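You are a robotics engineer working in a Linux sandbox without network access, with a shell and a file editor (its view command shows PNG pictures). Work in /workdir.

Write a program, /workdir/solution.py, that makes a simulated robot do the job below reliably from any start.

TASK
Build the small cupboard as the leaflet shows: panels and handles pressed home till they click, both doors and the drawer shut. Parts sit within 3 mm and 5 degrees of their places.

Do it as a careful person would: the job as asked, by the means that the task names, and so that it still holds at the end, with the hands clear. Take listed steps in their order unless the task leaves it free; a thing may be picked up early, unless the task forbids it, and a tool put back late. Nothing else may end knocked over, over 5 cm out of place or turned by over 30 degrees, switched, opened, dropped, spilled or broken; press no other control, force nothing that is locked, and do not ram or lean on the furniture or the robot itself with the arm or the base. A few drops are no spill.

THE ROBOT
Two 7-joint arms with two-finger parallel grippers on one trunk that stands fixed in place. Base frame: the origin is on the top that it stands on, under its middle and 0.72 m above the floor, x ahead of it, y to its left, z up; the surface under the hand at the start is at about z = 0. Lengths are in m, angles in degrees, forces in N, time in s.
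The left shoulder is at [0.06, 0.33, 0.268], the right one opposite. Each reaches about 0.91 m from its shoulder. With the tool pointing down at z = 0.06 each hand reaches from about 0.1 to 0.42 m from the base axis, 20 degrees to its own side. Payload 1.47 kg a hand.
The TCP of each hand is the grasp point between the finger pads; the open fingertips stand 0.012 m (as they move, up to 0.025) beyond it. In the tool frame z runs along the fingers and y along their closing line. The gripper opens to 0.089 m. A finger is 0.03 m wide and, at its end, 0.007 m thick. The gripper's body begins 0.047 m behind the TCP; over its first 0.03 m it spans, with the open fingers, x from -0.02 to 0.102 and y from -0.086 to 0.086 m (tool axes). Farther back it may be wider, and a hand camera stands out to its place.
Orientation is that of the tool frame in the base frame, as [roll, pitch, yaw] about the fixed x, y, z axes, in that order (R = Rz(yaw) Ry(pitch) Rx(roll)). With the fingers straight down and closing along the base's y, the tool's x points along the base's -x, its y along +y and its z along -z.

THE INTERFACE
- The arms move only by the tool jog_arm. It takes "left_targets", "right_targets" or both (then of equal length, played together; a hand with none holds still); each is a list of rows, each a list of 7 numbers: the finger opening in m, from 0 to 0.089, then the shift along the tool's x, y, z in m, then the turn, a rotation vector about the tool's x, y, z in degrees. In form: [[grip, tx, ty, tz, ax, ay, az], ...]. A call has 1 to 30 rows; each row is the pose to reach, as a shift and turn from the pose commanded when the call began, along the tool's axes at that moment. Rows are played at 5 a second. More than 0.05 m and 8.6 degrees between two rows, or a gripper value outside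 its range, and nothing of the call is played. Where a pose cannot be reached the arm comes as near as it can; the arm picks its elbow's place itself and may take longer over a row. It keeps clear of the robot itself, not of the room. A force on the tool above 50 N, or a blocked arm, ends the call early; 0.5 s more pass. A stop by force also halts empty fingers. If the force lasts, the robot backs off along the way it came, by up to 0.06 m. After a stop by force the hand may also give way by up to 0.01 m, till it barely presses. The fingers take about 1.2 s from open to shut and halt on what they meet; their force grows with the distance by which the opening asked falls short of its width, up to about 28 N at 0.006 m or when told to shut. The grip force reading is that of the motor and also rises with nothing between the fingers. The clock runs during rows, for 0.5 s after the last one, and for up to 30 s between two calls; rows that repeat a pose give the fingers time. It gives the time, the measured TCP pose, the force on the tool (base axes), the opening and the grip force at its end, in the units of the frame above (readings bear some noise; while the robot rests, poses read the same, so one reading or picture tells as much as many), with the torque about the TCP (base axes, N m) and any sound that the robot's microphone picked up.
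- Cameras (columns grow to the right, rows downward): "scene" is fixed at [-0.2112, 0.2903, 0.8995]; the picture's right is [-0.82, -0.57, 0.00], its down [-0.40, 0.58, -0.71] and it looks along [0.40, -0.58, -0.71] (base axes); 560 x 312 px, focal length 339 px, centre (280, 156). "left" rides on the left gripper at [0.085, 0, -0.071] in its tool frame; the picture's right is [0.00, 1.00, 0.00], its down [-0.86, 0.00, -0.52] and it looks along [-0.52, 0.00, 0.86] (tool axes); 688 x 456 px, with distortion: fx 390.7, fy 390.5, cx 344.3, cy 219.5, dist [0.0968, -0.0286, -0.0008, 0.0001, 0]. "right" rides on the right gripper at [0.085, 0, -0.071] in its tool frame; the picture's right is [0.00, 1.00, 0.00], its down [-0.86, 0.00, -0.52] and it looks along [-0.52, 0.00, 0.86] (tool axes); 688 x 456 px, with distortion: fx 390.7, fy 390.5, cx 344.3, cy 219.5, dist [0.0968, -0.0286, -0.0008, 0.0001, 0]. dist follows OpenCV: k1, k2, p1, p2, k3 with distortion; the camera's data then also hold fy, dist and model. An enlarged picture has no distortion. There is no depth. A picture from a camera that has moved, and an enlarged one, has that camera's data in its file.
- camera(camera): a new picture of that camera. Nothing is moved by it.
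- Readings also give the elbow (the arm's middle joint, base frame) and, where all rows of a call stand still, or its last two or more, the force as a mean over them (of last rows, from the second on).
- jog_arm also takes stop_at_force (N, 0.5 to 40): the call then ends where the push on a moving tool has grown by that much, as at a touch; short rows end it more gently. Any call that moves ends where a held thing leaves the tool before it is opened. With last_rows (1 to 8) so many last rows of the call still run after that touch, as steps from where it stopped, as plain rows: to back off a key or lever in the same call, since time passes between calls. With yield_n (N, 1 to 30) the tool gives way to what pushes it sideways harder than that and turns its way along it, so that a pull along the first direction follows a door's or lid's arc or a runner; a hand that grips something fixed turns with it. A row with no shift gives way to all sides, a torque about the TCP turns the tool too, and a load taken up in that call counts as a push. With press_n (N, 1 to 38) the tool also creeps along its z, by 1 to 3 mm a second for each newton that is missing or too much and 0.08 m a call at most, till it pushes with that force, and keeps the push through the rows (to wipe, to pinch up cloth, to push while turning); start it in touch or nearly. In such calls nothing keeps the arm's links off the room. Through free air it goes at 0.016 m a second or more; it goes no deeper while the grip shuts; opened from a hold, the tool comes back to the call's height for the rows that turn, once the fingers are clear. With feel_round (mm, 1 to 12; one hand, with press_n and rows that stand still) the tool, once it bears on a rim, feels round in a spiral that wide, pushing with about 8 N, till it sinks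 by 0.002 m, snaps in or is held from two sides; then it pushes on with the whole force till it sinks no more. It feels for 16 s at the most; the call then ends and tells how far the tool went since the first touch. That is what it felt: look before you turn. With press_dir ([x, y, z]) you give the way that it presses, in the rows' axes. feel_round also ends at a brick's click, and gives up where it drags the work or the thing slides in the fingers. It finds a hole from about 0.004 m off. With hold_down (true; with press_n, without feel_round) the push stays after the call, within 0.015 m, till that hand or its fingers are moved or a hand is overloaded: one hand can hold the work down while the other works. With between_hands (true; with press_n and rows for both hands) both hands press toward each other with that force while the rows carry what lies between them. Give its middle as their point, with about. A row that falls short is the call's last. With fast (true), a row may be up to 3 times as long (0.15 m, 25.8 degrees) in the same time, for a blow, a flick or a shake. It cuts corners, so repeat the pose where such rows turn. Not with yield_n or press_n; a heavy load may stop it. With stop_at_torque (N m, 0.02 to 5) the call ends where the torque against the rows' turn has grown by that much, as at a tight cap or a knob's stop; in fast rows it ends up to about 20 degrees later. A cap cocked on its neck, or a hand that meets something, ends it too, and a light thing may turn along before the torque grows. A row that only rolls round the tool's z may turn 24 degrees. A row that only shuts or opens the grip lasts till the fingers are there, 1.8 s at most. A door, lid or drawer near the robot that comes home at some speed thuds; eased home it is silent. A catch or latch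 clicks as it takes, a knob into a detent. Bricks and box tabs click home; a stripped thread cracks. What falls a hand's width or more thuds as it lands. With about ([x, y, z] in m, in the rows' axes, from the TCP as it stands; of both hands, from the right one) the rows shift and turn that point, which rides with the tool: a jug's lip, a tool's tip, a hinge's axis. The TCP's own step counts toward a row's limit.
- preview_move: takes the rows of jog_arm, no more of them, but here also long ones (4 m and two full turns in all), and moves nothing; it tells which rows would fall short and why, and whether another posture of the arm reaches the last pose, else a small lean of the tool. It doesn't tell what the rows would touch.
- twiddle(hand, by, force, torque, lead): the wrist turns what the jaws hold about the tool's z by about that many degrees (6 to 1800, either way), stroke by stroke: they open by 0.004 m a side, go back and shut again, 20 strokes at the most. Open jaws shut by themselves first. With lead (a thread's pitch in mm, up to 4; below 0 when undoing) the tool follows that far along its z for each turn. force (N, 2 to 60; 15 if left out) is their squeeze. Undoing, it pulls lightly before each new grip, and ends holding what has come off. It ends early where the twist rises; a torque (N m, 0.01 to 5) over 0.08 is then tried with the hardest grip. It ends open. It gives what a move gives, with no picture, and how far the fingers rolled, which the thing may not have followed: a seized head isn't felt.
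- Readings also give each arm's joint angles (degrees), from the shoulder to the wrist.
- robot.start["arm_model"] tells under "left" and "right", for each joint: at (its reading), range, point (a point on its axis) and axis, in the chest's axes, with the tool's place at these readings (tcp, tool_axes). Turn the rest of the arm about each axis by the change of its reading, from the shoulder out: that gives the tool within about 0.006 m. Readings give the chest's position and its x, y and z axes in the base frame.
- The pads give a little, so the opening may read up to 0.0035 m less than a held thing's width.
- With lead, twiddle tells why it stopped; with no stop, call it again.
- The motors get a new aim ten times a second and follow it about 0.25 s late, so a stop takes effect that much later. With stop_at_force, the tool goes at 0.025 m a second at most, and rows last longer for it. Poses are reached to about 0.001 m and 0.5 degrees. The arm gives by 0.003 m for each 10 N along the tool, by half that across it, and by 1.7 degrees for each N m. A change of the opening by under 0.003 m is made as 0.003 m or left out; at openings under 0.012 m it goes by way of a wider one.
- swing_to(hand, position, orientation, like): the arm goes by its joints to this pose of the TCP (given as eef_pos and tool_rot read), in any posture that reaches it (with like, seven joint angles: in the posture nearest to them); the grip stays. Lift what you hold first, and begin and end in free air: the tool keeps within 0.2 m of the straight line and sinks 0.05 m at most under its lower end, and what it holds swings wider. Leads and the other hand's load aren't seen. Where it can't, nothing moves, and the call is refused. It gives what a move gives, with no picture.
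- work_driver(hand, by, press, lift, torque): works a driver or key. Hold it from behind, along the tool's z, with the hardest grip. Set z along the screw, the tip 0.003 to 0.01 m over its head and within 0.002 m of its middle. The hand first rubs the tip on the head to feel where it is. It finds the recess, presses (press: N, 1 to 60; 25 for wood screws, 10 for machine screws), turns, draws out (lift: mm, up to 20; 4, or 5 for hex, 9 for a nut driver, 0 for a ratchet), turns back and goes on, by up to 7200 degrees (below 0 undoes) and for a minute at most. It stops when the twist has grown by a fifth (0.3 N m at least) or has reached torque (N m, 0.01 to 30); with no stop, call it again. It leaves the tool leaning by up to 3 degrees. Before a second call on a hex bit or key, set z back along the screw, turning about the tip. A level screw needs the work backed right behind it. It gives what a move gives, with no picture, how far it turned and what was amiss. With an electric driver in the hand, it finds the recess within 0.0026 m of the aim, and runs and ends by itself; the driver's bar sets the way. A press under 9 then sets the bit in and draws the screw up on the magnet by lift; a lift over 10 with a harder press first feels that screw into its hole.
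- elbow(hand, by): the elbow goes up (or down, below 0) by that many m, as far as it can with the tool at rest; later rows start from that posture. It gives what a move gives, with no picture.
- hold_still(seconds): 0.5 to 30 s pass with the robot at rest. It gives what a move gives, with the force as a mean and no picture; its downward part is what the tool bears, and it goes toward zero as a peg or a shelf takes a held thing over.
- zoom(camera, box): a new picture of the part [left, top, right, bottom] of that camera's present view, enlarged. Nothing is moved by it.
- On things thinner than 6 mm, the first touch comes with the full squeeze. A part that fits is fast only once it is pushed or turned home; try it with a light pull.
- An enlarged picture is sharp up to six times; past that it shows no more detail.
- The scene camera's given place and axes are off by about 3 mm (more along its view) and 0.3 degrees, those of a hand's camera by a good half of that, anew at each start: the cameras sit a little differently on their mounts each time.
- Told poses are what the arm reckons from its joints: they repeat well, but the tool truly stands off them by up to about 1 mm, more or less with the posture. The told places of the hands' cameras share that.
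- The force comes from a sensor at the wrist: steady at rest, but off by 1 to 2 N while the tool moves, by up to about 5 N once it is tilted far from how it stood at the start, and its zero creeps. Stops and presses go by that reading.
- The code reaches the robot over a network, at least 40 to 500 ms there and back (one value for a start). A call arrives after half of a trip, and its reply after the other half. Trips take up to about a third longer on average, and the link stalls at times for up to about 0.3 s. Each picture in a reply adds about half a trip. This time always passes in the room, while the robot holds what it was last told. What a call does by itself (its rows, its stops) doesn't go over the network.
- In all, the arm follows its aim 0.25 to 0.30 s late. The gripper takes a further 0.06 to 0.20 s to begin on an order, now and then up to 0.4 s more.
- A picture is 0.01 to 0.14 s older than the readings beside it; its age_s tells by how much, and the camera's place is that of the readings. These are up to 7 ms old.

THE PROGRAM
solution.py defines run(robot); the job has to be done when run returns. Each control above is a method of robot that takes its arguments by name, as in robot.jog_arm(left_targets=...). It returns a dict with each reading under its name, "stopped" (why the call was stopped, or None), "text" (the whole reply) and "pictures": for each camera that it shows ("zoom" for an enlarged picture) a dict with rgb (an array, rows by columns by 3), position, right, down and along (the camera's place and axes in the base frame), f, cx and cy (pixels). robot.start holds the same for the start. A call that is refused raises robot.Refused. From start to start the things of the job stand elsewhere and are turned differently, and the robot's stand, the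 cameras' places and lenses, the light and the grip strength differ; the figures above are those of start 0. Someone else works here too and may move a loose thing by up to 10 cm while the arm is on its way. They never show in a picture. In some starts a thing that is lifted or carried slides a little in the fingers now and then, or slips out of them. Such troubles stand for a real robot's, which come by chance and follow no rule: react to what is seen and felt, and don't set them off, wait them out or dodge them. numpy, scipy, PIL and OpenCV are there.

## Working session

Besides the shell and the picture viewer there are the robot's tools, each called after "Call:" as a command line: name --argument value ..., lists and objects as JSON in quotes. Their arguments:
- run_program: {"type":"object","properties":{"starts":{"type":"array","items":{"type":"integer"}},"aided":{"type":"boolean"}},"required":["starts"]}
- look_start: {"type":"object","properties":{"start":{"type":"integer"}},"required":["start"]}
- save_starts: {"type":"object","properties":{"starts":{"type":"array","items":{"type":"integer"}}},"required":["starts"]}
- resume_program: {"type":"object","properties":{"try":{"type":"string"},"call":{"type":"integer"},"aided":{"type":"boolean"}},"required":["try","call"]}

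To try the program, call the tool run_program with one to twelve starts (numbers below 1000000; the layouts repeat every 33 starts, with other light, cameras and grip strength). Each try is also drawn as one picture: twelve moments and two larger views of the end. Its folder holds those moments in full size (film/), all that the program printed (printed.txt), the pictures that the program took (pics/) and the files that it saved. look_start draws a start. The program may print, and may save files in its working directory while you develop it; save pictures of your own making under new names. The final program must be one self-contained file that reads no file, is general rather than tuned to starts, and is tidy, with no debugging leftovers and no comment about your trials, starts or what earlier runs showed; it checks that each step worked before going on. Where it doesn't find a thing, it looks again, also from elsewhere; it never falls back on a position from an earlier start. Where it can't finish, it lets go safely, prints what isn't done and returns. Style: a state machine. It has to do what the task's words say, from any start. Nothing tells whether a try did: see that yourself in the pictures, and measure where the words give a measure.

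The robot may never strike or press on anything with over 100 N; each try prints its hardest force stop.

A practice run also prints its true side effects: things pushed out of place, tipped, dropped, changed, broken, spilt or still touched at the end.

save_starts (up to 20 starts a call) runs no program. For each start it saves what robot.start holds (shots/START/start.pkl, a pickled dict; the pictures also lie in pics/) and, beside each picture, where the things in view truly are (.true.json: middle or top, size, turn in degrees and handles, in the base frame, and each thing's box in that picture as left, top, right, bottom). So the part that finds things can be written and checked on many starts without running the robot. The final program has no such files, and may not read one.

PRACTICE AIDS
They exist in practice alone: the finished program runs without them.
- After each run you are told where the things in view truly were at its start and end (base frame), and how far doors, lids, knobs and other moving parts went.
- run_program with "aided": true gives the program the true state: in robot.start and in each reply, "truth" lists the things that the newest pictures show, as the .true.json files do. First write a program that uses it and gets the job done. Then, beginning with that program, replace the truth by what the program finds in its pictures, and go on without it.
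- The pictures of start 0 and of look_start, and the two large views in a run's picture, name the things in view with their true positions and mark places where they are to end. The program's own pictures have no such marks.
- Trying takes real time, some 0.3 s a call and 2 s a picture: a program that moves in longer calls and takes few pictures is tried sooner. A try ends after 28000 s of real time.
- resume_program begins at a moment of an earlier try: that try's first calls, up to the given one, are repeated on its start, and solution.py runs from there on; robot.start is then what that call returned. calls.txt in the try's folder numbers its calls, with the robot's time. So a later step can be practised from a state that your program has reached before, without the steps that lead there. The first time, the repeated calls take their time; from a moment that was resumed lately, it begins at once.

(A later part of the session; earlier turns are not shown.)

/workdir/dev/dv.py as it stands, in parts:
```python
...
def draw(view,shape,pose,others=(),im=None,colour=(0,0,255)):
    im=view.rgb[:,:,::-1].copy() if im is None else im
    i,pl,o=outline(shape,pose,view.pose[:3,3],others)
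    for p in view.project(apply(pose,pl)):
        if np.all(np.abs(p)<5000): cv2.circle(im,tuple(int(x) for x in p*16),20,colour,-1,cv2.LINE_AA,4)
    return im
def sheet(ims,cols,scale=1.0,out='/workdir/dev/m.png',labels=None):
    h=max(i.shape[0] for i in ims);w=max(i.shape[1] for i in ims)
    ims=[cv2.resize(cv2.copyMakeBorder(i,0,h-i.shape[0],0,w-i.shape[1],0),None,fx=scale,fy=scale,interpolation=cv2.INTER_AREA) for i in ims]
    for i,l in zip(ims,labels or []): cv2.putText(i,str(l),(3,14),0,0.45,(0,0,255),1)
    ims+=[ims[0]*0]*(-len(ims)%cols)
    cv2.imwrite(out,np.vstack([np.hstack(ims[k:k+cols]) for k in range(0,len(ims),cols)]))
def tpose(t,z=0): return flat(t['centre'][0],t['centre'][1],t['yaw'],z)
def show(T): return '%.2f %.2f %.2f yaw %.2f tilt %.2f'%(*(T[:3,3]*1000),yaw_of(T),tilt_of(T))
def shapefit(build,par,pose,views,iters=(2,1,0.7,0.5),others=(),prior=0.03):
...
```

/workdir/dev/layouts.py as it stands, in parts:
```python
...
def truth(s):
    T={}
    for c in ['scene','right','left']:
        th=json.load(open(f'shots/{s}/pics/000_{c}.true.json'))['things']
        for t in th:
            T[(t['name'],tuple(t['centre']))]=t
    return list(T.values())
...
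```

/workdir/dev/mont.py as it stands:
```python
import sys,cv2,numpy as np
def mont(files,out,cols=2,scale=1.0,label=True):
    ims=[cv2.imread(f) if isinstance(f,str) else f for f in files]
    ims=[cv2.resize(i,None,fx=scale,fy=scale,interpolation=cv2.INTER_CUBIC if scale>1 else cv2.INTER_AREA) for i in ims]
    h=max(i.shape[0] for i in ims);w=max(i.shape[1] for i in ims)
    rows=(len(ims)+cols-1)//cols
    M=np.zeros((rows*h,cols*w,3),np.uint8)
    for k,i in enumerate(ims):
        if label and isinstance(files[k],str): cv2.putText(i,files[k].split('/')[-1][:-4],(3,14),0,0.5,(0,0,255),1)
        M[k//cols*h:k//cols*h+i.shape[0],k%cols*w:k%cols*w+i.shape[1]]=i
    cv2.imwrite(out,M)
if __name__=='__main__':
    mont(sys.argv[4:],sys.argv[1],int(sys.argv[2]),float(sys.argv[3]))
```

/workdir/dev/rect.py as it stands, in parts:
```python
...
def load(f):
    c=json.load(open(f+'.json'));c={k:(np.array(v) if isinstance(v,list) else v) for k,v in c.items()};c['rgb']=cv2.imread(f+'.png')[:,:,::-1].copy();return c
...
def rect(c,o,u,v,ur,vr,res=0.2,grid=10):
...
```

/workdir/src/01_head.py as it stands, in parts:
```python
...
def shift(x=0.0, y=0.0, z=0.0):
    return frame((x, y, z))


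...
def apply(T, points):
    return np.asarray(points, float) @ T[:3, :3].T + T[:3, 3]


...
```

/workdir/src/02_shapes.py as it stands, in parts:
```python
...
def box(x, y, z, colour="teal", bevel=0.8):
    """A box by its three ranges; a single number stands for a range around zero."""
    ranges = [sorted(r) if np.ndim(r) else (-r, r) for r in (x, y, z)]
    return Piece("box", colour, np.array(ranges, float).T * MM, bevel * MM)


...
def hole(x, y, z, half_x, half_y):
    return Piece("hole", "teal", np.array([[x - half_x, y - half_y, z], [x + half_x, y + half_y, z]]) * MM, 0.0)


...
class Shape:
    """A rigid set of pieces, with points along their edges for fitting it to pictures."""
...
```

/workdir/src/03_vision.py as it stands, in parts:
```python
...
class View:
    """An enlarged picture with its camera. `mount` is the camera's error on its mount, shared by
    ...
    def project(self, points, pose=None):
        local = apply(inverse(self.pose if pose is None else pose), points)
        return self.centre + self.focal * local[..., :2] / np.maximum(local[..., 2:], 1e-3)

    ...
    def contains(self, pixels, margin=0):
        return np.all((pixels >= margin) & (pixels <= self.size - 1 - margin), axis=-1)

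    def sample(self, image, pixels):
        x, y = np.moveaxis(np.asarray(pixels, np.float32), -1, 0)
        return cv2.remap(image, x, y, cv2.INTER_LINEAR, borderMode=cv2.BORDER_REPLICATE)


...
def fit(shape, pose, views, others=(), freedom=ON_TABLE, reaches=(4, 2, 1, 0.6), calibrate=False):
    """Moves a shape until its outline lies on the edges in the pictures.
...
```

```bash
cd /workdir && cat dev/xparts.py dev/t8.py dev/layouts.py dev/stats.py; ls runs; ls shots | head -50; ls shots/0 shots/0/pics; nproc; free -g
```

```text
PLINTH=Shape('teal',[box(90,60,(0,22))],holes=[(s*56,52,22,8.3,2.85) for s in(-1,1)]+[(s*82,t*28,22,2.85,8.3) for s in(-1,1) for t in(-1,1)]+[(s*80,-53,22,3.3,3.3) for s in(-1,1)])
SHELF=Shape('teal',[box(90,60,(0,22)),box(6,(-32,40),(22,30))],holes=[(s*36,52,22,8.3,2.85) for s in(-1,1)]+[(s*82,t*17,22,2.85,8.3) for s in(-1,1) for t in(-1,1)])
TOP=Shape('teal',[box(90,60,(0,14))])
def panel(a,h): return Shape('teal',[box(a,5,(0,h)),box(15,2.5,(h,h+8))])
def door(s): return Shape('teal',[box((-42*s,37*s),5,(0,93.4)),box((-42*s,-35.5*s),5,(92,99.4)),box((1.5*s,37*s),5,(92,99.4))],rods=[((37*s,0,0),(37*s,0,99),5)],pitch=3)
CLIP=Shape('yellow',[box(18,8.1,(13,18)),box(18,(5.4,8.1),(0,14)),box(18,(-8.1,-5.4),(0,14)),box(15,(-23,-19),(0.1,5.3)),box((11,15),(-22,-7),(0.1,5.3)),box((-15,-11),(-22,-7),(0.1,5.3))],pitch=2)
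DRAWER=Shape('teal',[box(76,(-45,52.2),(0,54),3),box(87,(-52.2,-44.2),(0,54.3))])
M={'left':np.zeros(6),'right':np.zeros(6)}
def zbox(a,pts,margin=12):
    p,R=a.meas(); c=(np.array(pts)-p-R@CAM_P)@(R@CAM_R)
    x=c[:,0]/c[:,2];y=c[:,1]/c[:,2];r=x*x+y*y;s=1+0.0968*r-0.0286*r*r
    u=344.3+390.7*x*s;v=219.5+390.5*y*s
    return View(a.r.zoom(camera=a.h,box=[float(max(0,u.min()-margin)),float(max(0,v.min()-margin)),float(min(688,u.max()+margin)),float(min(456,v.max()+margin))])['pictures']['zoom'],M[a.h])
def tpose(t,z=0): return flat(t['centre'][0],t['centre'][1],t['yaw'],z)
def show(T): return '%.1f %.1f %.1f yaw %.2f tilt %.2f'%(*(T[:3,3]*1000),yaw_of(T),tilt_of(T))
TD=frame(rotation=DOWN)
def nat(a,c): return np.degrees(np.arctan2(*(np.array(c)[:3]-BASE[a.h])[1::-1]))+180
def look(a,sh,T,dz,yaws,cal=False,**kw):
    vs=[]
    for y in yaws:
        mv(a,T[:3,3]+[0,0,dz],down(y)); vs.append(zbox(a,apply(T,sh.corners)))
    T,q=fit(sh,T,vs,calibrate=cal,**kw);print('look',show(T),'q %.2f'%q,np.round(M[a.h]*1000,2) if cal else '');return T
def goT(a,T,**kw): return a.go(T[:3,3],T[:3,:3],**kw)
def mvT(a,T): return mv(a,T[:3,3],T[:3,:3])
def tool(a): p,R=a.meas(); return frame(p,R)
def lift(T,d): return shift(0,0,d)@T
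def settle(a,T,pt=(0,0,0)):
    goT(a,T,hold=2)
    for k in range(2):
        e=T@inverse(tool(a)); d=apply(T,pt)-apply(tool(a),pt); print('   err',np.round(d*1000,2),'%.2f'%gap(T,tool(a))[1])
        if np.linalg.norm(d[:2])<0.0003: break
        a.go(a.p+d*[1,1,0],hold=2)
def raw(a,n=1,d=(0,0,0),**kw):
    rows=[[a.g,*[float(x)*(k+1)/n for x in a.R.T@np.array(d)],0,0,0] for k in range(n)]
    a.last=a.r.jog_arm(**{a.h+'_targets':rows},**kw); st(a,'  raw '+str(kw)); 
    a.p,a.R=a.meas() if (kw.get('press_n') or a.last['stopped']) else (a.p+d,a.R)
exec(open('dev/dv.py').read())
L=pickle.load(open('runs/008_start7/log.pkl','rb'))
M={'left':np.zeros(6),'right':np.zeros(6)}
V=[View(p,M[h]) for h,t,p,T in L]
PL=Shape(box(90,60,(0,22)),*[hole(s*56,52,22,8.3,2.85) for s in(-1,1)],*[hole(s*82,t*28,22,2.85,8.3) for s in(-1,1) for t in(-1,1)],*[hole(s*80,-53,22,3.3,3.3) for s in(-1,1)])
for a in (0,22): T,q=fit(PL,tpose(L[a][1]),V[a:a+4],calibrate=True); print(show(T),q)
def handle(x,r,R,h,H,b):
    return Shape(rod((-x+b,0,H),(x-b,0,H),r,'yellow'),*[p for s in(-1,1) for p in (rod((s*x,0,0),(s*x,0,h),R,'yellow'),rod((s*x,0,h),(s*x,0,H-b),r,'yellow'),box((s*x-3,s*x+3),(5,8.5),(0,h),'yellow',0.1),box((s*x-3,s*x+3),(-5,-8.5),(0,h),'yellow',0.1))][:0],
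      *[p for s in(-1,1) for p in (rod((s*x,0,0),(s*x,0,h),R,'yellow'),rod((s*x,0,h),(s*x,0,H-b),r,'yellow'))],pitch=2)
t=L[40][1];print(t)
ims=[]
best=None
for sg in (97,-97):
  for dy in (0,180):
    T=flat(*t['centre'][:2],t['yaw']+dy,0.008)@turn('x',sg)@shift(z=-0.02)
    T,q=fit(handle(40,5.5,9,14,34.5,10),T,V[40:43],reaches=(6,4,2,1)); print(sg,dy,q)
    if best is None or q>best[0]: best=q,T
T=best[1]
sh,T=shapefit(lambda x,r,R:handle(x,r,R,14,34.5,10),dict(x=40,r=5.5,R=9),T,V[40:43])
T,q=fit(sh,T,V[40:43],freedom=(1,1,.1,.3,.3,1)); print(show(T),q)
import rect
c={k:(np.array(v) if isinstance(v,(list,tuple)) else v) for k,v in L[42][2].items()}
def rectv(v,T,u,w,ur,vr,res,grid):
    P=v.pose; c=dict(rgb=v.rgb,position=P[:3,3],right=P[:3,0],down=P[:3,1],along=P[:3,2],f=v.focal,cx=v.centre[0]+.5,cy=v.centre[1]+.5)
    return rect.rect(c,T[:3,3],T[:3,:3]@u,T[:3,:3]@w,ur,vr,res,grid)[0]
ims=[rectv(V[i],T,[1,0,0],[0,0,1],(-55,55),(-10,48),0.125,5) for i in (40,42)]
T,q=fit(Shape(box(90,60,(0,14))),tpose(L[29][1]),V[29:33]);print(show(T),q)
def top(a,b,h,e): return Shape(box(90,60,(0,14)),box(a,b,(14,h)),box(88,(-60-e,-59),(4,10),'yellow',0.2))
sh,T=shapefit(top,dict(a=50,b=10,h=24,e=1),T,V[29:33])
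ims+=[rectv(V[i],T@shift(0,0,0),[1,0,0],[0,0,1],(-55,55),(0,45),0.125,5) for i in (29,31)]
ims+=[rectv(V[i],T@shift(0.04,0,0),[0,1,0],[0,0,1],(-55,55),(0,45),0.125,5) for i in (30,32)]
sheet(ims,2)
import json, pickle, numpy as np, cv2
def truth(s):
    T={}
    for c in ['scene','right','left']:
        th=json.load(open(f'shots/{s}/pics/000_{c}.true.json'))['things']
        for t in th:
            T[(t['name'],tuple(t['centre']))]=t
    return list(T.values())
if __name__=='__main__':
  ims=[]
  for s in list(range(36)):
    T=truth(s)
    d=pickle.load(open(f'shots/{s}/start.pkl','rb'))
    im=np.full((330,400,3),255,np.uint8)
    P=lambda x,y:(int(200-y*200),int(230-x*200))
    cv2.putText(im,str(s),(5,20),0,0.6,(0,0,0),2)
    cv2.circle(im,P(0,0),4,(0,0,0),-1)
    for y in(.33,-.33): cv2.circle(im,P(0.06,y),10,(0,0,0),1)
    for h in ['left','right']: cv2.drawMarker(im,P(*d[h+'_eef_pos'][:2]),(0,0,255) if h=='left' else (255,0,0))
    cv2.drawMarker(im,P(*d['pictures']['scene']['position'][:2]),(0,150,0),cv2.MARKER_DIAMOND)
    for t in T:
        a=np.radians(t['yaw']);u=np.array([np.cos(a),np.sin(a)]);v=np.array([-u[1],u[0]]);c=np.array(t['centre'][:2]);sx,sy=t['size'][:2]
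        pts=np.array([P(*(c+u*i*sx/2+v*j*sy/2)) for i,j in[(1,1),(1,-1),(-1,-1),(-1,1)]])
        col={'small cupboard plinth':(0,0,255),'small cupboard shelf':(0,160,0),'small cupboard top':(255,0,0),'small drawer':(200,200,0)}.get(t['name'],(0,150,255) if 'handle' in t['name'] else (90,90,90))
        cv2.polylines(im,[pts],True,col,1)
        if t['size'][1]>0.1: cv2.line(im,P(*c),P(*(c-v*sy/2)),col,2)
    ims.append(im)
    print(s,len(T),d['left_eef_pos'],d['right_eef_pos'],d['chest position'],d['pictures']['scene']['position'], sorted(set(t['name'] for t in T if 'door' in t['name'] and 'handle' not in t['name'])))
  for k in range(3):
    cv2.imwrite(f'dev/lay{k}.png',np.vstack([np.hstack(ims[k*12+r*4:k*12+r*4+4]) for r in range(3)]))
import sys; sys.path.insert(0,'dev')
from layouts import truth
import numpy as np
for s in list(range(36))+[66]:
    T=truth(s); out=f'{s:2d} '
    for n,k in [('small cupboard plinth','P'),('small cupboard shelf','S'),('small cupboard top','T'),('small drawer','D'),('carrying handle','C'),('door handle','h'),('low side panel','ls'),('tall back panel','tb')]:
        for t in T:
            if t['name']==n:
                c=np.array(t['centre'][:2]); dl=np.linalg.norm(c-[.06,.33]); dr=np.linalg.norm(c-[.06,-.33])
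                if k=='P': out+=f"P({c[0]:.2f},{c[1]:+.2f},{t['yaw']:+4.0f}) L{dl:.2f} R{dr:.2f} | "
                elif k in('ls','tb'): out+=f'{k} {dl:.2f} '
                else: out+=f"{k} {dr:.2f}"+(f"(L{dl:.2f})" if dr<0.2 else '')+(f" t{t['tilt']}" if (k=='C' and t['tilt']!=97) or (k!='C' and t['tilt']) else '')+' '
    print(out)
003_start1
004_start4
005_start7
006_start7
007_start7
008_start7
009_start40
010_start40
011_start7
012_start7
013_start7
014_start35
014_start37
015_start33
015_start34
015_start36
015_start38
015_start39
015_start42
015_start44
015_start46
015_start49
015_start51
015_start53
015_start61
0
1
10
11
12
13
14
15
16
17
18
19
2
20
21
22
23
24
25
26
27
28
29
3
30
31
32
33
34
35
4
5
6
66
7
8
9
shots/0:
pics
start.pkl

shots/0/pics:
000_left.json
000_left.png
000_left.true.json
000_right.json
000_right.png
000_right.true.json
000_scene.json
000_scene.png
000_scene.true.json
2
               total        used        free      shared  buff/cache   available
Mem:               3           0           3           0           0           3
Swap:              0           0           0
```

View /workdir/start0/pics/000_scene.png

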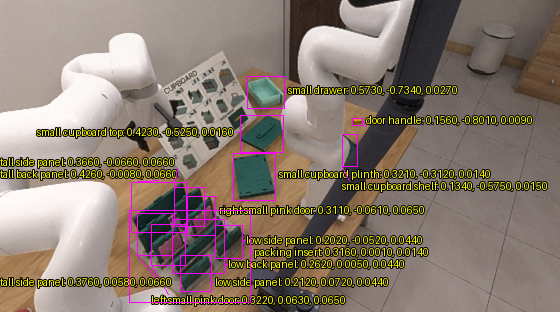

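```bash
cd /workdir && cat dev/rect.py && cat > dev/t9.py <<'E'
exec(open('dev/dv.py').read())
L=pickle.load(open('runs/008_start7/log.pkl','rb'))
M={'left':np.zeros(6),'right':np.zeros(6)}
V=[View(p,M[h]) for h,t,p,T in L]
print(L[36][1])
sheet([V[i].rgb[:,:,::-1] for i in (36,37,38,39)],2)
E
python dev/t9.py; python -c "
import sys; sys.path.insert(0,'dev')
from layouts import truth
for t in truth(0): print(t)"
```

```text
import json,cv2,numpy as np
def load(f):
    c=json.load(open(f+'.json'));c={k:(np.array(v) if isinstance(v,list) else v) for k,v in c.items()};c['rgb']=cv2.imread(f+'.png')[:,:,::-1].copy();return c
def proj(c,P):
    d=P-c['position'];z=d@c['along'];x=d@c['right']/z;y=d@c['down']/z
    if 'dist' in c:
        k1,k2,p1,p2,k3=c['dist'];r=x*x+y*y;s=1+k1*r+k2*r*r
        x,y=x*s+2*p1*x*y+p2*(r+2*x*x),y*s+p1*(r+2*y*y)+2*p2*x*y
    return np.stack([c['cx']+c['f']*x-0.5,c['cy']+c.get('fy',c['f'])*y-0.5],-1)
def rect(c,o,u,v,ur,vr,res=0.2,grid=10):
    a=np.arange(ur[0],ur[1],res);b=np.arange(vr[1],vr[0],-res)
    P=np.array(o)+a[None,:,None]*np.array(u)/1000+b[:,None,None]*np.array(v)/1000
    m=proj(c,P).astype(np.float32)
    im=cv2.remap(c['rgb'][:,:,::-1],m[...,0],m[...,1],cv2.INTER_CUBIC)
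    raw=im.copy()
    if grid:
        ov=im.copy()
        for x in np.arange(np.ceil(ur[0]/grid)*grid,ur[1],grid):
            X=int(round((x-ur[0])/res));cv2.line(ov,(X,0),(X,im.shape[0]),(255,255,255),1);cv2.putText(im,'%d'%x,(X+1,10),0,0.35,(0,0,255),1)
        for y in np.arange(np.ceil(vr[0]/grid)*grid,vr[1],grid):
            Y=int(round((vr[1]-y)/res));cv2.line(ov,(0,Y),(im.shape[1],Y),(255,255,255),1);cv2.putText(im,'%d'%y,(0,Y-1),0,0.35,(0,0,255),1)
        im=cv2.addWeighted(im,0.8,ov,0.2,0)
    return im,raw,a,b
def teal(raw):
    f=raw.astype(float)+4;return (f[...,1]-f[...,2])/(f[...,1]+f[...,2])
def runs(mask,a):
    d=np.diff(mask.astype(int));return [round(float((a[i]+a[i+1])/2),1) for i in np.nonzero(d)[0]]
{'name': 'small drawer', 'centre': [0.586, -0.331, 0.027], 'size': [0.174, 0.124, 0.054], 'yaw': 84.0, 'tilt': 0, 'foot_top_z': [0.0, 0.054]}
{'name': 'small cupboard plinth', 'centre': [0.321, -0.312, 0.014], 'size': [0.18, 0.12, 0.027], 'yaw': 137.0, 'tilt': 0, 'foot_top_z': [0.0, 0.027], 'box': [-33, -29, 93, 58]}
{'name': 'left small pink door', 'centre': [0.322, 0.063, 0.065], 'size': [0.084, 0.01, 0.115], 'yaw': -95.0, 'tilt': 0, 'foot_top_z': [0.008, 0.123]}
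{'name': 'right small pink door', 'centre': [0.311, -0.061, 0.065], 'size': [0.084, 0.01, 0.115], 'yaw': -95.0, 'tilt': 0, 'foot_top_z': [0.008, 0.123]}
{'name': 'small drawer', 'centre': [0.573, -0.734, 0.027], 'size': [0.174, 0.124, 0.054], 'yaw': -27.0, 'tilt': 0, 'foot_top_z': [0.0, 0.054]}
{'name': 'tall back panel', 'centre': [0.426, -0.008, 0.066], 'size': [0.174, 0.01, 0.116], 'yaw': -95.0, 'tilt': 0, 'foot_top_z': [0.008, 0.124], 'box': [336, 38, 637, 111]}
{'name': 'tall side panel', 'centre': [0.376, 0.058, 0.066], 'size': [0.01, 0.091, 0.116], 'yaw': 175.0, 'tilt': 0, 'foot_top_z': [0.008, 0.124], 'box': [487, -29, 722, 8]}
{'name': 'tall side panel', 'centre': [0.366, -0.066, 0.066], 'size': [0.01, 0.091, 0.116], 'yaw': 175.0, 'tilt': 0, 'foot_top_z': [0.008, 0.124], 'box': [416, -21, 481, -13]}
{'name': 'door handle', 'centre': [0.156, -0.801, 0.009], 'size': [0.036, 0.032, 0.018], 'yaw': 47.0, 'tilt': 0, 'foot_top_z': [0.0, 0.018]}
{'name': 'door handle', 'centre': [0.317, -0.759, 0.009], 'size': [0.036, 0.032, 0.018], 'yaw': 101.0, 'tilt': 0, 'foot_top_z': [0.0, 0.018]}
{'name': 'small cupboard shelf', 'centre': [0.134, -0.575, 0.015], 'size': [0.18, 0.12, 0.03], 'yaw': 70.0, 'tilt': 0, 'foot_top_z': [0.0, 0.03]}
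{'name': 'low back panel', 'centre': [0.262, 0.005, 0.044], 'size': [0.174, 0.01, 0.071], 'yaw': -95.0, 'tilt': 0, 'foot_top_z': [0.008, 0.079]}
{'name': 'low side panel', 'centre': [0.212, 0.072, 0.044], 'size': [0.01, 0.091, 0.071], 'yaw': 175.0, 'tilt': 0, 'foot_top_z': [0.008, 0.079]}
{'name': 'low side panel', 'centre': [0.202, -0.052, 0.044], 'size': [0.01, 0.091, 0.071], 'yaw': 175.0, 'tilt': 0, 'foot_top_z': [0.008, 0.079]}
{'name': 'small cupboard top', 'centre': [0.423, -0.525, 0.016], 'size': [0.18, 0.12, 0.032], 'yaw': -90.0, 'tilt': 0, 'foot_top_z': [0.0, 0.032]}
{'name': 'carrying handle', 'centre': [0.402, -0.698, 0.008], 'size': [0.098, 0.018, 0.04], 'yaw': -72.0, 'tilt': 97, 'foot_top_z': [-0.003, 0.02]}
{'name': 'packing insert', 'centre': [0.316, 0.001, 0.014], 'size': [0.25, 0.26, 0.027], 'yaw': -95.0, 'tilt': 0, 'foot_top_z': [0.0, 0.027], 'box': [291, -26, 627, 78]}
```

View /workdir/dev/m.png

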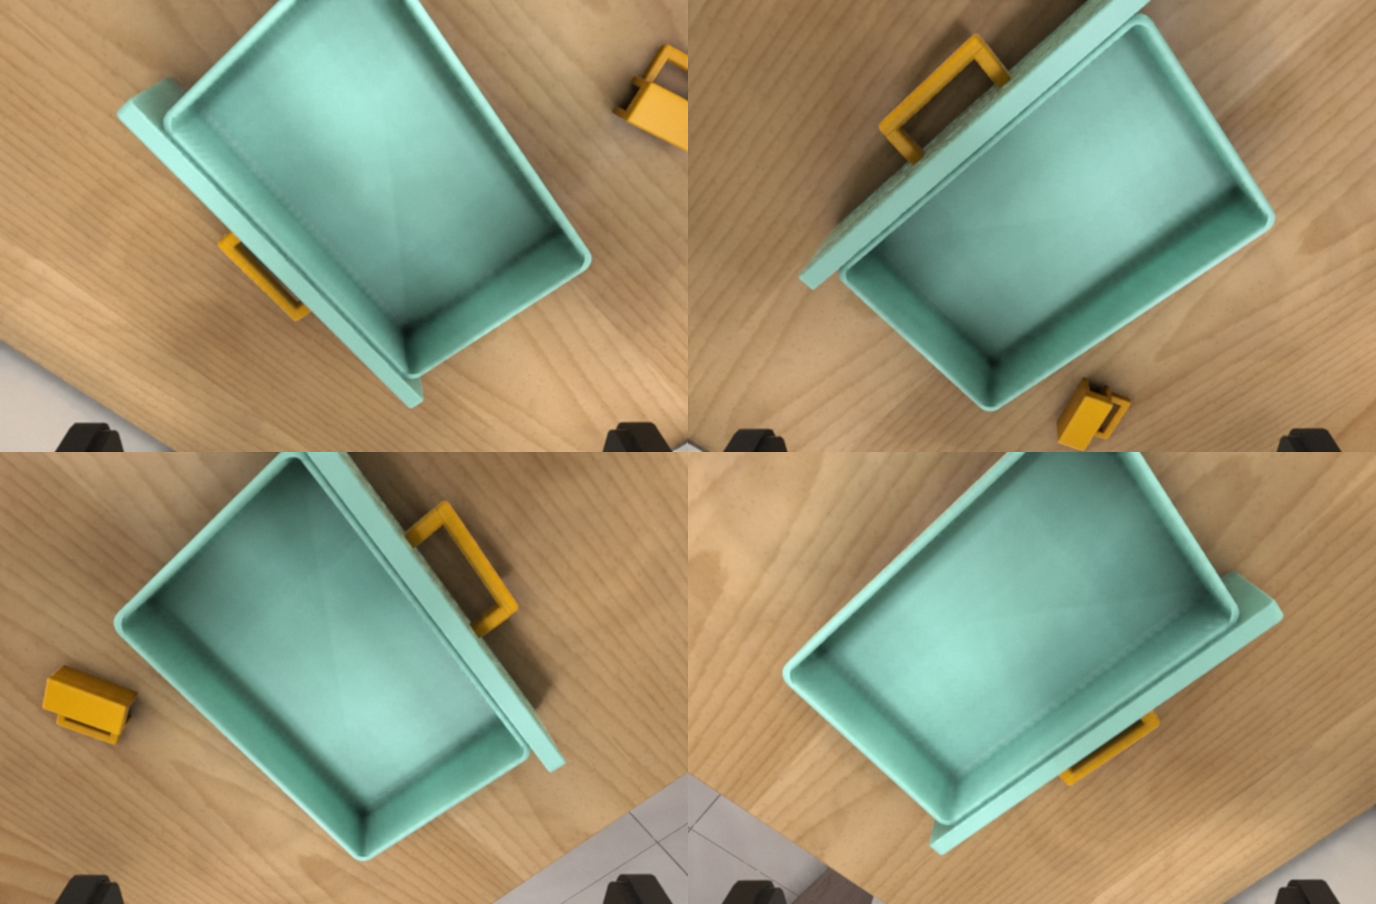

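```bash
cd /workdir && cat > dev/t9.py <<'E'
exec(open('dev/dv.py').read())
L=pickle.load(open('runs/008_start7/log.pkl','rb'))
M={'left':np.zeros(6),'right':np.zeros(6)}
V=[View(p,M[h]) for h,t,p,T in L]
PL=Shape(box(90,60,(0,22)),*[hole(s*56,52,22,8.3,2.85) for s in(-1,1)],*[hole(s*82,t*28,22,2.85,8.3) for s in(-1,1) for t in(-1,1)],*[hole(s*80,-53,22,3.3,3.3) for s in(-1,1)])
for a in (0,22): T,q=fit(PL,tpose(L[a][1]),V[a:a+4],calibrate=True); print(show(T),q)
def drawer(w,d,h,H,t,px,py,pz,pr,W):
    return Shape(box(w,(0+t,d),(0,h),bevel=2),box(W,(0,t),(0,H)),box(px,(-py,-py+2*pr),(pz-pr,pz+pr),'yellow'),*[box((s*px,s*(px-2*pr)),(-py+1,1),(pz-pr,pz+pr),'yellow') for s in(-1,1)],pitch=3)
par=dict(w=76,d=104.4,h=52,H=54,t=8,px=25,py=19.6,pz=27,pr=3,W=87)
T=tpose(L[36][1])@shift(0,-0.0424,0)
T,q=fit(drawer(**par),T,V[36:40],reaches=(8,4,2,1));print(q)
sh,T=shapefit(drawer,par,T,V[36:40],iters=(3,2,1,.7,.5))
import rect
def rectv(v,T,u,w,ur,vr,res,grid):
    P=v.pose; c=dict(rgb=v.rgb,position=P[:3,3],right=P[:3,0],down=P[:3,1],along=P[:3,2],f=v.focal,cx=v.centre[0]+.5,cy=v.centre[1]+.5)
    return rect.rect(c,T[:3,3],T[:3,:3]@u,T[:3,:3]@w,ur,vr,res,grid)[0]
sheet([draw(V[i],sh,T) for i in (37,38)]+[rectv(V[38],T@shift(z=.053),[1,0,0],[0,1,0],(20,95),(-5,45),0.11,5),rectv(V[37],T@shift(z=.030),[1,0,0],[0,1,0],(-37,38),(-30,20),0.11,5)],2)
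E
python dev/t9.py
```

```text
278.81 104.05 0.00 yaw 172.93 tilt 0.00 0.8774062816616008
279.26 103.60 0.00 yaw 172.82 tilt 0.00 0.9152892561983471
0.9233490566037735
{'w': 76.06, 'd': 104.54, 'h': 51.67, 'H': 54.39, 't': 7.88, 'px': 25.49, 'py': 19.48, 'pz': 27.71, 'pr': 2.83, 'W': 87.2} | pose 628.52 -334.73 0.00 yaw 84.34 tilt 0.00 | mad 0.12 in 0.95
```

View /workdir/dev/m.png

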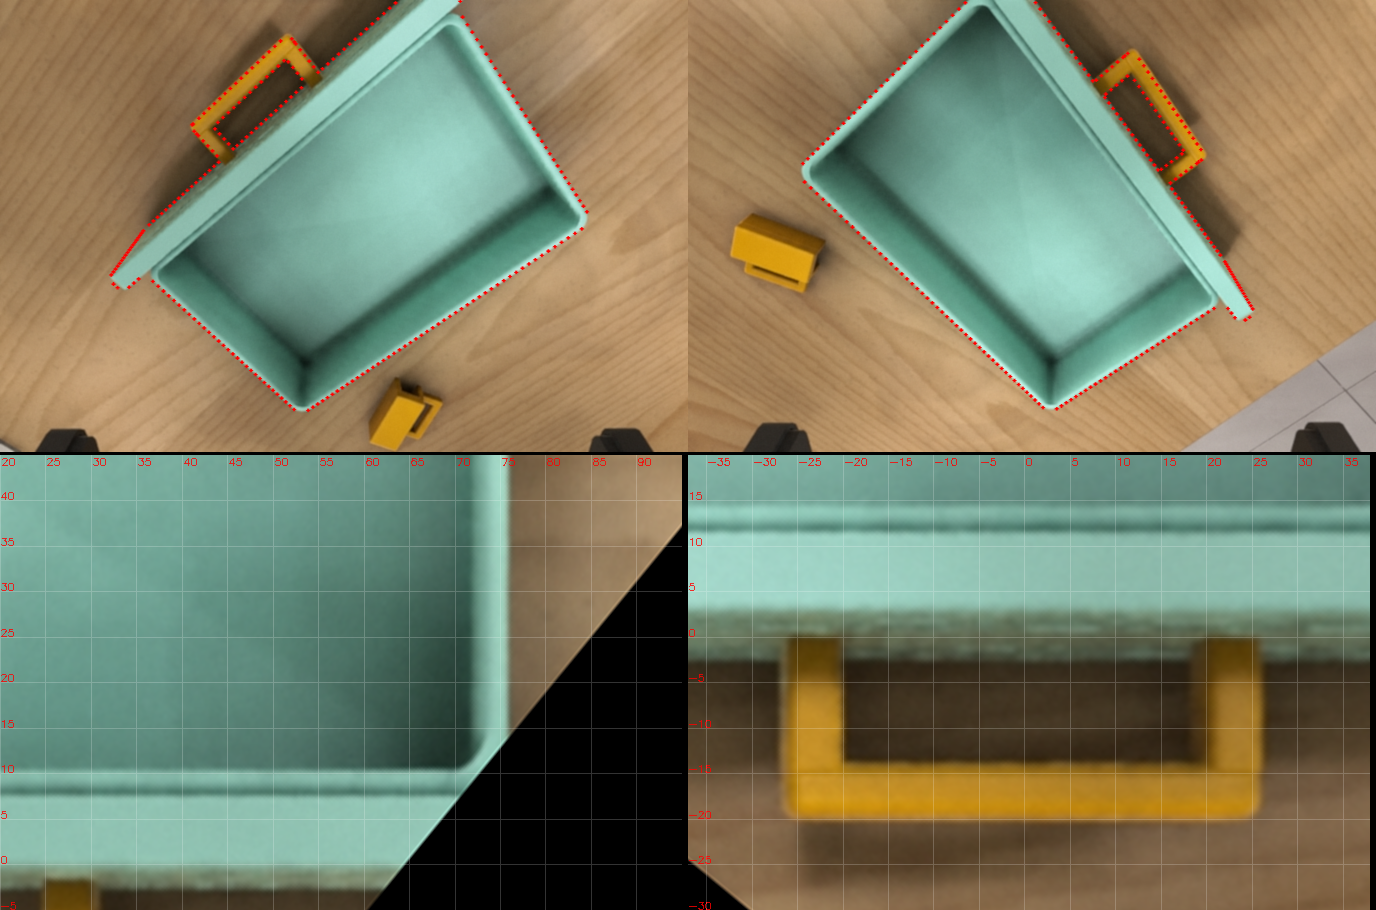

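```bash
cd /workdir
cat > dev/sv.py <<'E'
exec(open('/workdir/dev/dv.py').read())
from layouts import truth
def survey(d):
    L=pickle.load(open(d+'/survey.pkl','rb')); V=[]
    for side,az,p,t in L:
        p=dict(p);p['rgb']=cv2.imdecode(p['rgb'],1); V.append(View(p,np.zeros(6)))
    return V
DIRS=sorted(glob.glob('/workdir/runs/015_*'))
E
python - <<'E'
exec(open('/workdir/dev/sv.py').read())
ims=[]
for d in DIRS[:3]:
    V=survey(d); ims+=[v.rgb[:,:,::-1] for v in V]+[V[0].rgb*0]
sheet(ims,3,0.66)
E
```

```text
(no output)
```

View /workdir/dev/m.png

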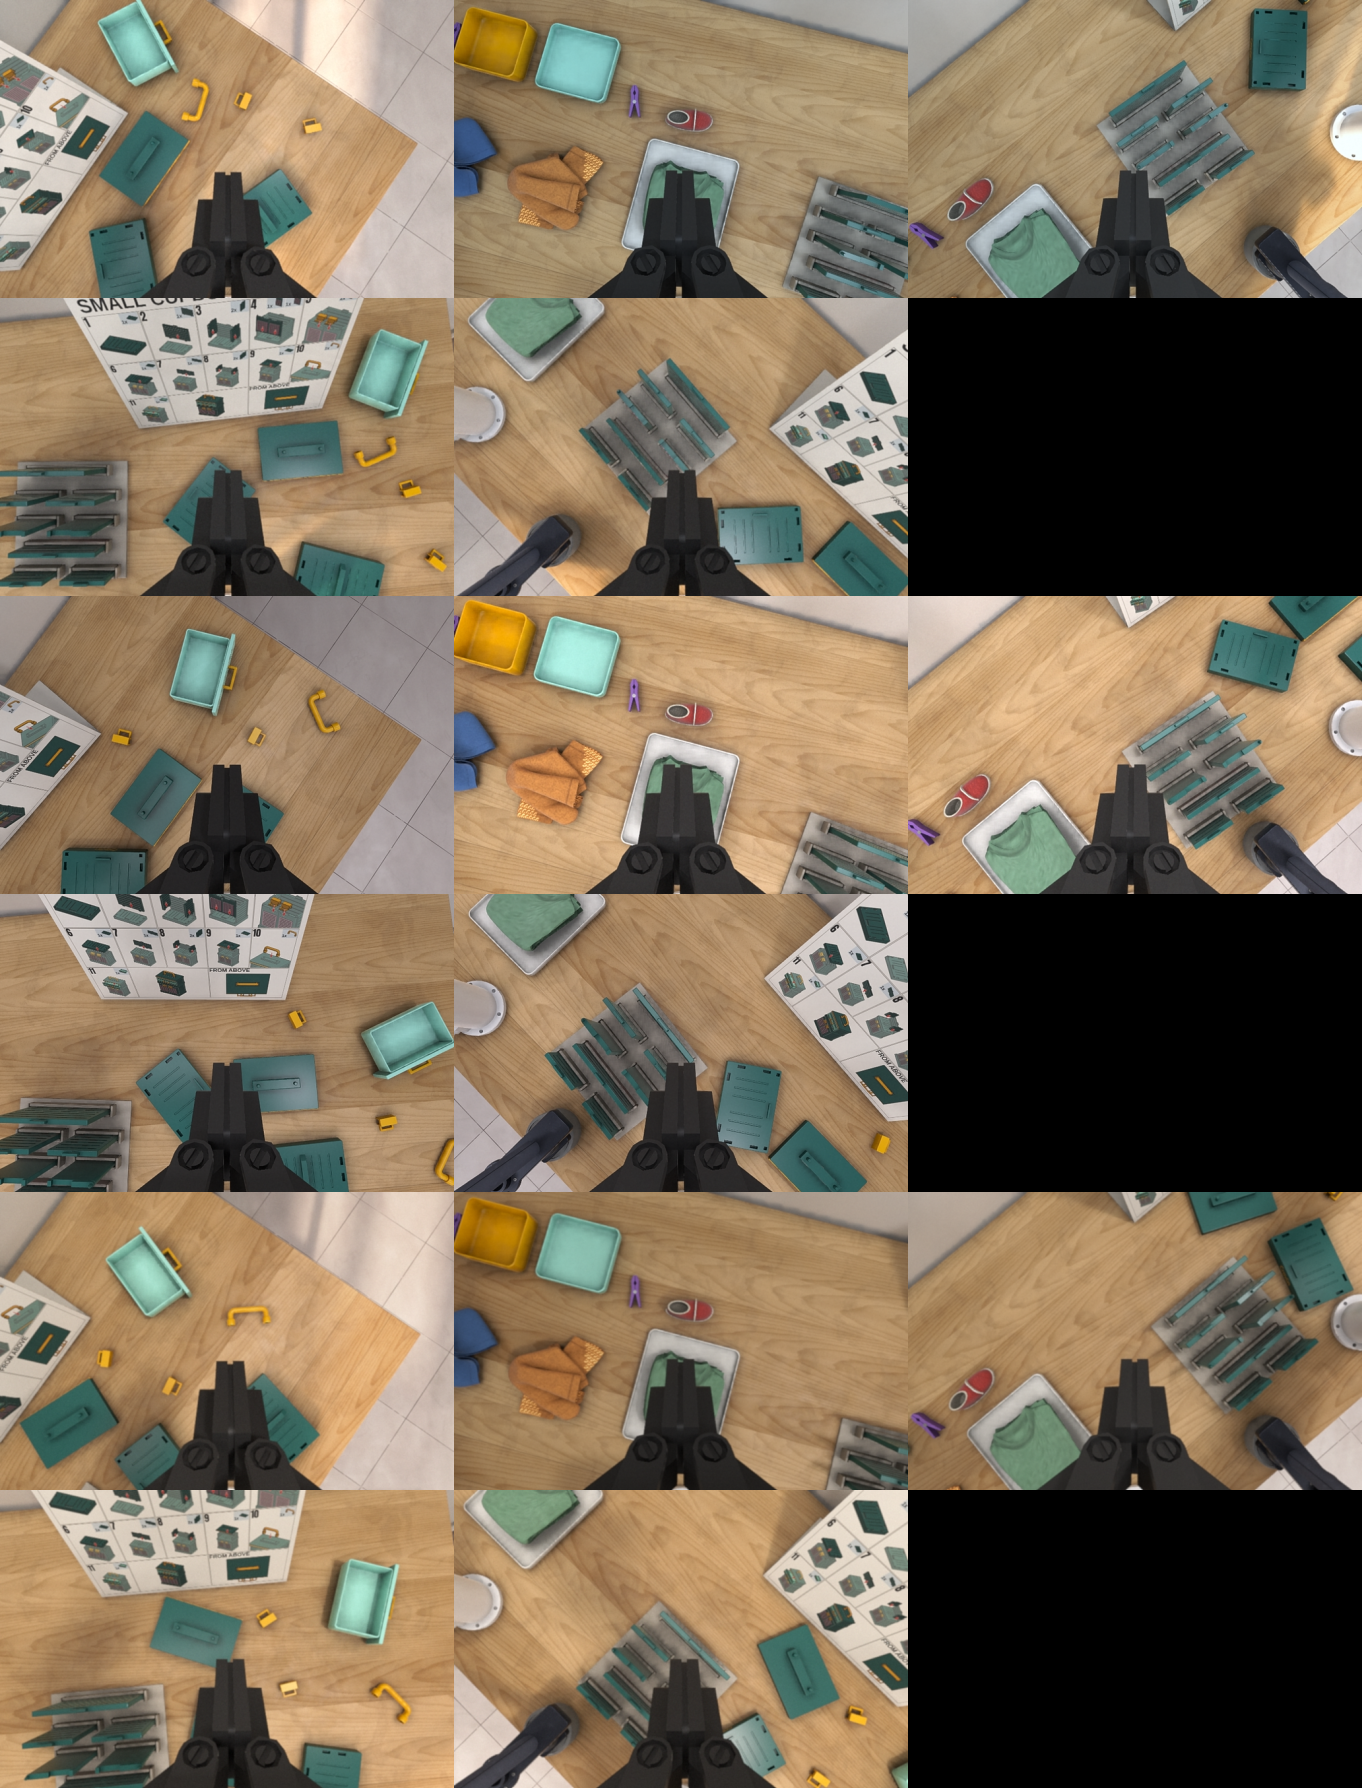

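```bash
cd /workdir && python - <<'E'
exec(open('/workdir/dev/dv.py').read())
L=pickle.load(open('runs/008_start7/log.pkl','rb'))
M={'left':np.zeros(6),'right':np.zeros(6)}
V=[View(p,M[h]) for h,t,p,T in L]
print([ (i,L[i][1]['name']) for i in range(4,22)])
sheet([V[i].rgb[:,:,::-1] for i in (4,5,10,11,16,17)],3,0.66)
E
python - <<'E'
import sys; sys.path.insert(0,'/workdir/dev')
import os; os.chdir('/workdir')
from layouts import truth
for s in range(0,33,3):
    for t in truth(s):
        if 'leaflet' in t['name']: print(s,t)
print(set(t['name'] for s in range(36) for t in truth(s)))
E
```

```text
[(4, 'tall back panel'), (5, 'tall back panel'), (6, 'tall back panel'), (7, 'tall side panel'), (8, 'tall side panel'), (9, 'tall side panel'), (10, 'right small pink door'), (11, 'right small pink door'), (12, 'right small pink door'), (13, 'left small pink door'), (14, 'left small pink door'), (15, 'left small pink door'), (16, 'low back panel'), (17, 'low back panel'), (18, 'low back panel'), (19, 'low side panel'), (20, 'low side panel'), (21, 'low side panel')]
12 {'name': 'small cupboard leaflet', 'centre': [0.665, -0.088, 0.133], 'size': [0.42, 0.193, 0.265], 'yaw': -89.0, 'tilt': 0, 'foot_top_z': [0.0, 0.265], 'box': [-33, 218, 441, 467]}
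18 {'name': 'small cupboard leaflet', 'centre': [0.654, -0.242, 0.133], 'size': [0.42, 0.193, 0.265], 'yaw': -95.0, 'tilt': 0, 'foot_top_z': [0.0, 0.265], 'box': [-33, 191, 420, 467]}
21 {'name': 'small cupboard leaflet', 'centre': [0.614, -0.068, 0.133], 'size': [0.42, 0.193, 0.265], 'yaw': -90.0, 'tilt': 0, 'foot_top_z': [0.0, 0.265], 'box': [-33, 207, 476, 467]}
30 {'name': 'small cupboard leaflet', 'centre': [0.666, 0.098, 0.133], 'size': [0.42, 0.193, 0.265], 'yaw': -89.0, 'tilt': 0, 'foot_top_z': [0.0, 0.265], 'box': [-33, 261, 354, 467]}
{'tall side panel', 'small cupboard top', 'left small pink door', 'small cupboard plinth', 'tall back panel', 'small drawer', 'low side panel', 'door handle', 'small cupboard shelf', 'right small pink door', 'carrying handle', 'low back panel', 'packing insert', 'small cupboard leaflet'}
```

View /workdir/dev/m.png

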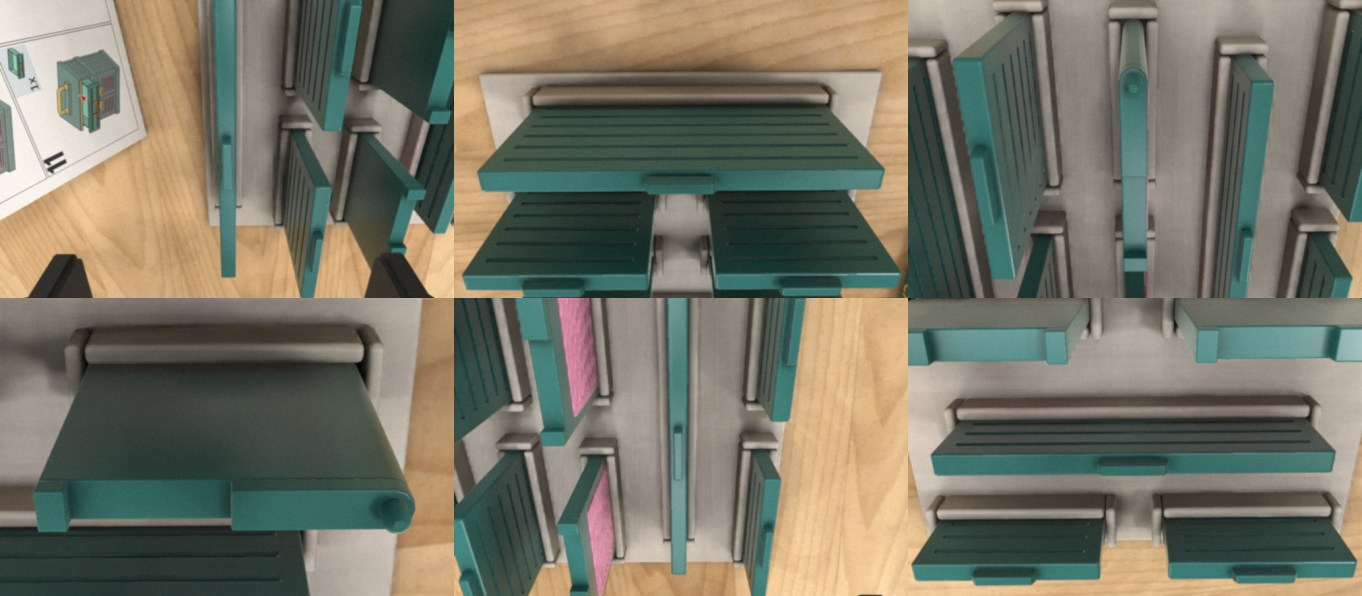

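```bash
cd /workdir && cat > dev/t10.py <<'E'
exec(open('/workdir/dev/sv.py').read())
for d in DIRS:
    s=int(d.split('start')[1]); TT=truth(s%33); V=survey(d)
    for cam,idx in (('R',[i for i,v in enumerate(V) if pickle.load(open(d+'/survey.pkl','rb'))[i][0]=='right']),('L',[i for i,v in enumerate(V) if pickle.load(open(d+'/survey.pkl','rb'))[i][0]=='left'])):
        out=f'{s} {cam} '
        W=[]
        for i in idx:
            v=V[i]; w=(v.green<-0.05)&(v.blue<-0.06)&(v.blue>-0.4); W.append((np.median(v.green[w]),np.median(v.blue[w])))
        out+='wood '+' '.join('%.2f,%.2f'%w for w in W)
        S={'teal':[],'yel':[],'dark':[]}
        for t in TT:
            for i in idx:
                v=V[i]
                if t['name'] in('small cupboard plinth','small cupboard shelf','small cupboard top'):
                    P=apply(tpose(t),[(x,y,0.02) for x in np.arange(-.07,.071,.01) for y in np.arange(-.04,.041,.01)]);k='teal'
                elif t['name']=='door handle':
                    P=apply(tpose(t),[(x,y,0.018) for x in np.arange(-.01,.011,.005) for y in (.006,.008,.01)]);k='yel'
                else: continue
                px=v.project(P); ok=v.contains(px,2)&~((px[:,1]>250)&(abs(px[:,0]-344)<60+np.maximum(0,px[:,1]-340)))
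                if ok.sum()>5: S[k].append(np.median(v.sample(v.features,px[ok][None])[0],0) if k=='yel' else np.percentile(v.sample(v.features,px[ok][None])[0],10,axis=0))
        if S['teal']: a=np.array(S['teal']); out+=' | teal g %.2f..%.2f b %.2f..%.2f'%(a[:,1].min(),a[:,1].max(),a[:,2].min(),a[:,2].max())
        if S['yel']: a=np.array(S['yel']); out+=' | yel g %.2f..%.2f b %.2f..%.2f'%(a[:,1].min(),a[:,1].max(),a[:,2].min(),a[:,2].max())
        f=np.median(V[idx[0]].features[330:400,320:370].reshape(-1,3),0); out+=' | finger %.0f %.2f %.2f'%(np.exp(f[0]/.3)-8,f[1],f[2])
        print(out)
E
python dev/t10.py
```

```text
33 R wood -0.11,-0.16 -0.10,-0.15 -0.10,-0.15 | teal g 0.12..0.30 b -0.03..-0.01 | yel g -0.15..-0.11 b -0.89..-0.38 | finger 46 -0.01 0.00
33 L wood -0.07,-0.14 -0.07,-0.14 | teal g 0.29..0.29 b -0.01..-0.01 | finger 37 0.03 0.03
34 R wood -0.11,-0.15 -0.11,-0.15 -0.11,-0.15 | teal g 0.07..0.25 b -0.01..0.00 | yel g -0.15..-0.11 b -0.82..-0.35 | finger 30 -0.02 0.01
34 L wood -0.11,-0.15 -0.11,-0.15 | teal g 0.25..0.31 b -0.02..-0.02 | finger 48 -0.02 0.00
36 R wood -0.12,-0.18 -0.12,-0.18 -0.12,-0.18 | teal g 0.06..0.28 b -0.05..-0.03 | yel g -0.15..-0.07 b -0.65..-0.23 | finger 42 -0.03 -0.03
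36 L wood -0.11,-0.17 -0.11,-0.17 | teal g 0.18..0.27 b -0.03..-0.03 | finger 32 -0.02 -0.01
38 R wood -0.14,-0.19 -0.13,-0.18 -0.13,-0.18 | teal g 0.12..0.29 b -0.06..-0.03 | finger 33 -0.03 -0.03
38 L wood -0.09,-0.15 -0.10,-0.16 | teal g 0.10..0.32 b -0.05..-0.02 | yel g -0.16..-0.16 b -0.88..-0.85 | finger 27 0.01 0.01
39 R wood -0.12,-0.17 -0.12,-0.17 -0.12,-0.17 | teal g 0.12..0.29 b -0.04..-0.03 | yel g -0.15..-0.09 b -0.63..-0.26 | finger 34 -0.03 -0.01
39 L wood -0.11,-0.17 -0.11,-0.17 | teal g 0.27..0.27 b -0.04..-0.04 | finger 44 -0.02 -0.02
42 R wood -0.15,-0.19 -0.14,-0.19 -0.15,-0.19 | teal g 0.00..0.24 b -0.06..-0.05 | yel g -0.18..-0.14 b -0.62..-0.38 | finger 39 -0.06 -0.04
42 L wood -0.12,-0.17 -0.12,-0.17 | teal g 0.14..0.31 b -0.04..-0.04 | yel g -0.14..-0.14 b -0.63..-0.63 | finger 36 -0.03 -0.02
44 R wood -0.06,-0.14 -0.06,-0.14 -0.06,-0.14 | teal g 0.10..0.34 b -0.00..0.01 | finger 47 0.04 0.02
44 L wood -0.10,-0.16 -0.10,-0.16 | teal g 0.25..0.25 b -0.03..-0.03 | finger 44 -0.00 -0.00
46 R wood -0.13,-0.18 -0.12,-0.18 -0.13,-0.18 | teal g 0.13..0.28 b -0.05..-0.04 | finger 51 -0.04 -0.02
46 L wood -0.11,-0.16 -0.11,-0.16 | teal g 0.06..0.32 b -0.03..-0.01 | yel g -0.17..-0.16 b -0.86..-0.77 | finger 37 -0.02 -0.01
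49 R wood -0.12,-0.20 -0.12,-0.19 -0.12,-0.20 | teal g 0.04..0.27 b -0.07..-0.05 | yel g -0.13..-0.05 b -0.59..-0.27 | finger 47 -0.03 -0.04
49 L wood -0.06,-0.17 -0.06,-0.17 | teal g 0.24..0.35 b -0.04..-0.03 | finger 53 0.03 -0.01
51 R wood -0.10,-0.17 -0.10,-0.17 -0.10,-0.17 | teal g 0.09..0.32 b -0.04..-0.02 | yel g -0.15..-0.08 b -0.86..-0.39 | finger 43 -0.00 -0.01
51 L wood -0.08,-0.16 -0.08,-0.16 | teal g 0.29..0.35 b -0.03..-0.02 | finger 37 0.01 -0.00
53 R wood -0.11,-0.17 -0.10,-0.16 -0.10,-0.16 | teal g 0.06..0.30 b -0.04..-0.02 | yel g -0.13..-0.13 b -0.57..-0.57 | finger 45 -0.01 -0.01
53 L wood -0.08,-0.15 -0.08,-0.14 | teal g 0.24..0.33 b -0.01..-0.01 | finger 50 0.01 0.01
61 R wood -0.10,-0.18 -0.10,-0.18 -0.10,-0.18 | teal g 0.10..0.29 b -0.04..-0.04 | yel g -0.13..-0.13 b -0.70..-0.70 | finger 34 -0.00 -0.02
61 L wood -0.11,-0.16 -0.11,-0.17 | teal g 0.13..0.28 b -0.03..-0.03 | yel g -0.10..-0.10 b -0.29..-0.29 | finger 42 -0.02 -0.01
```

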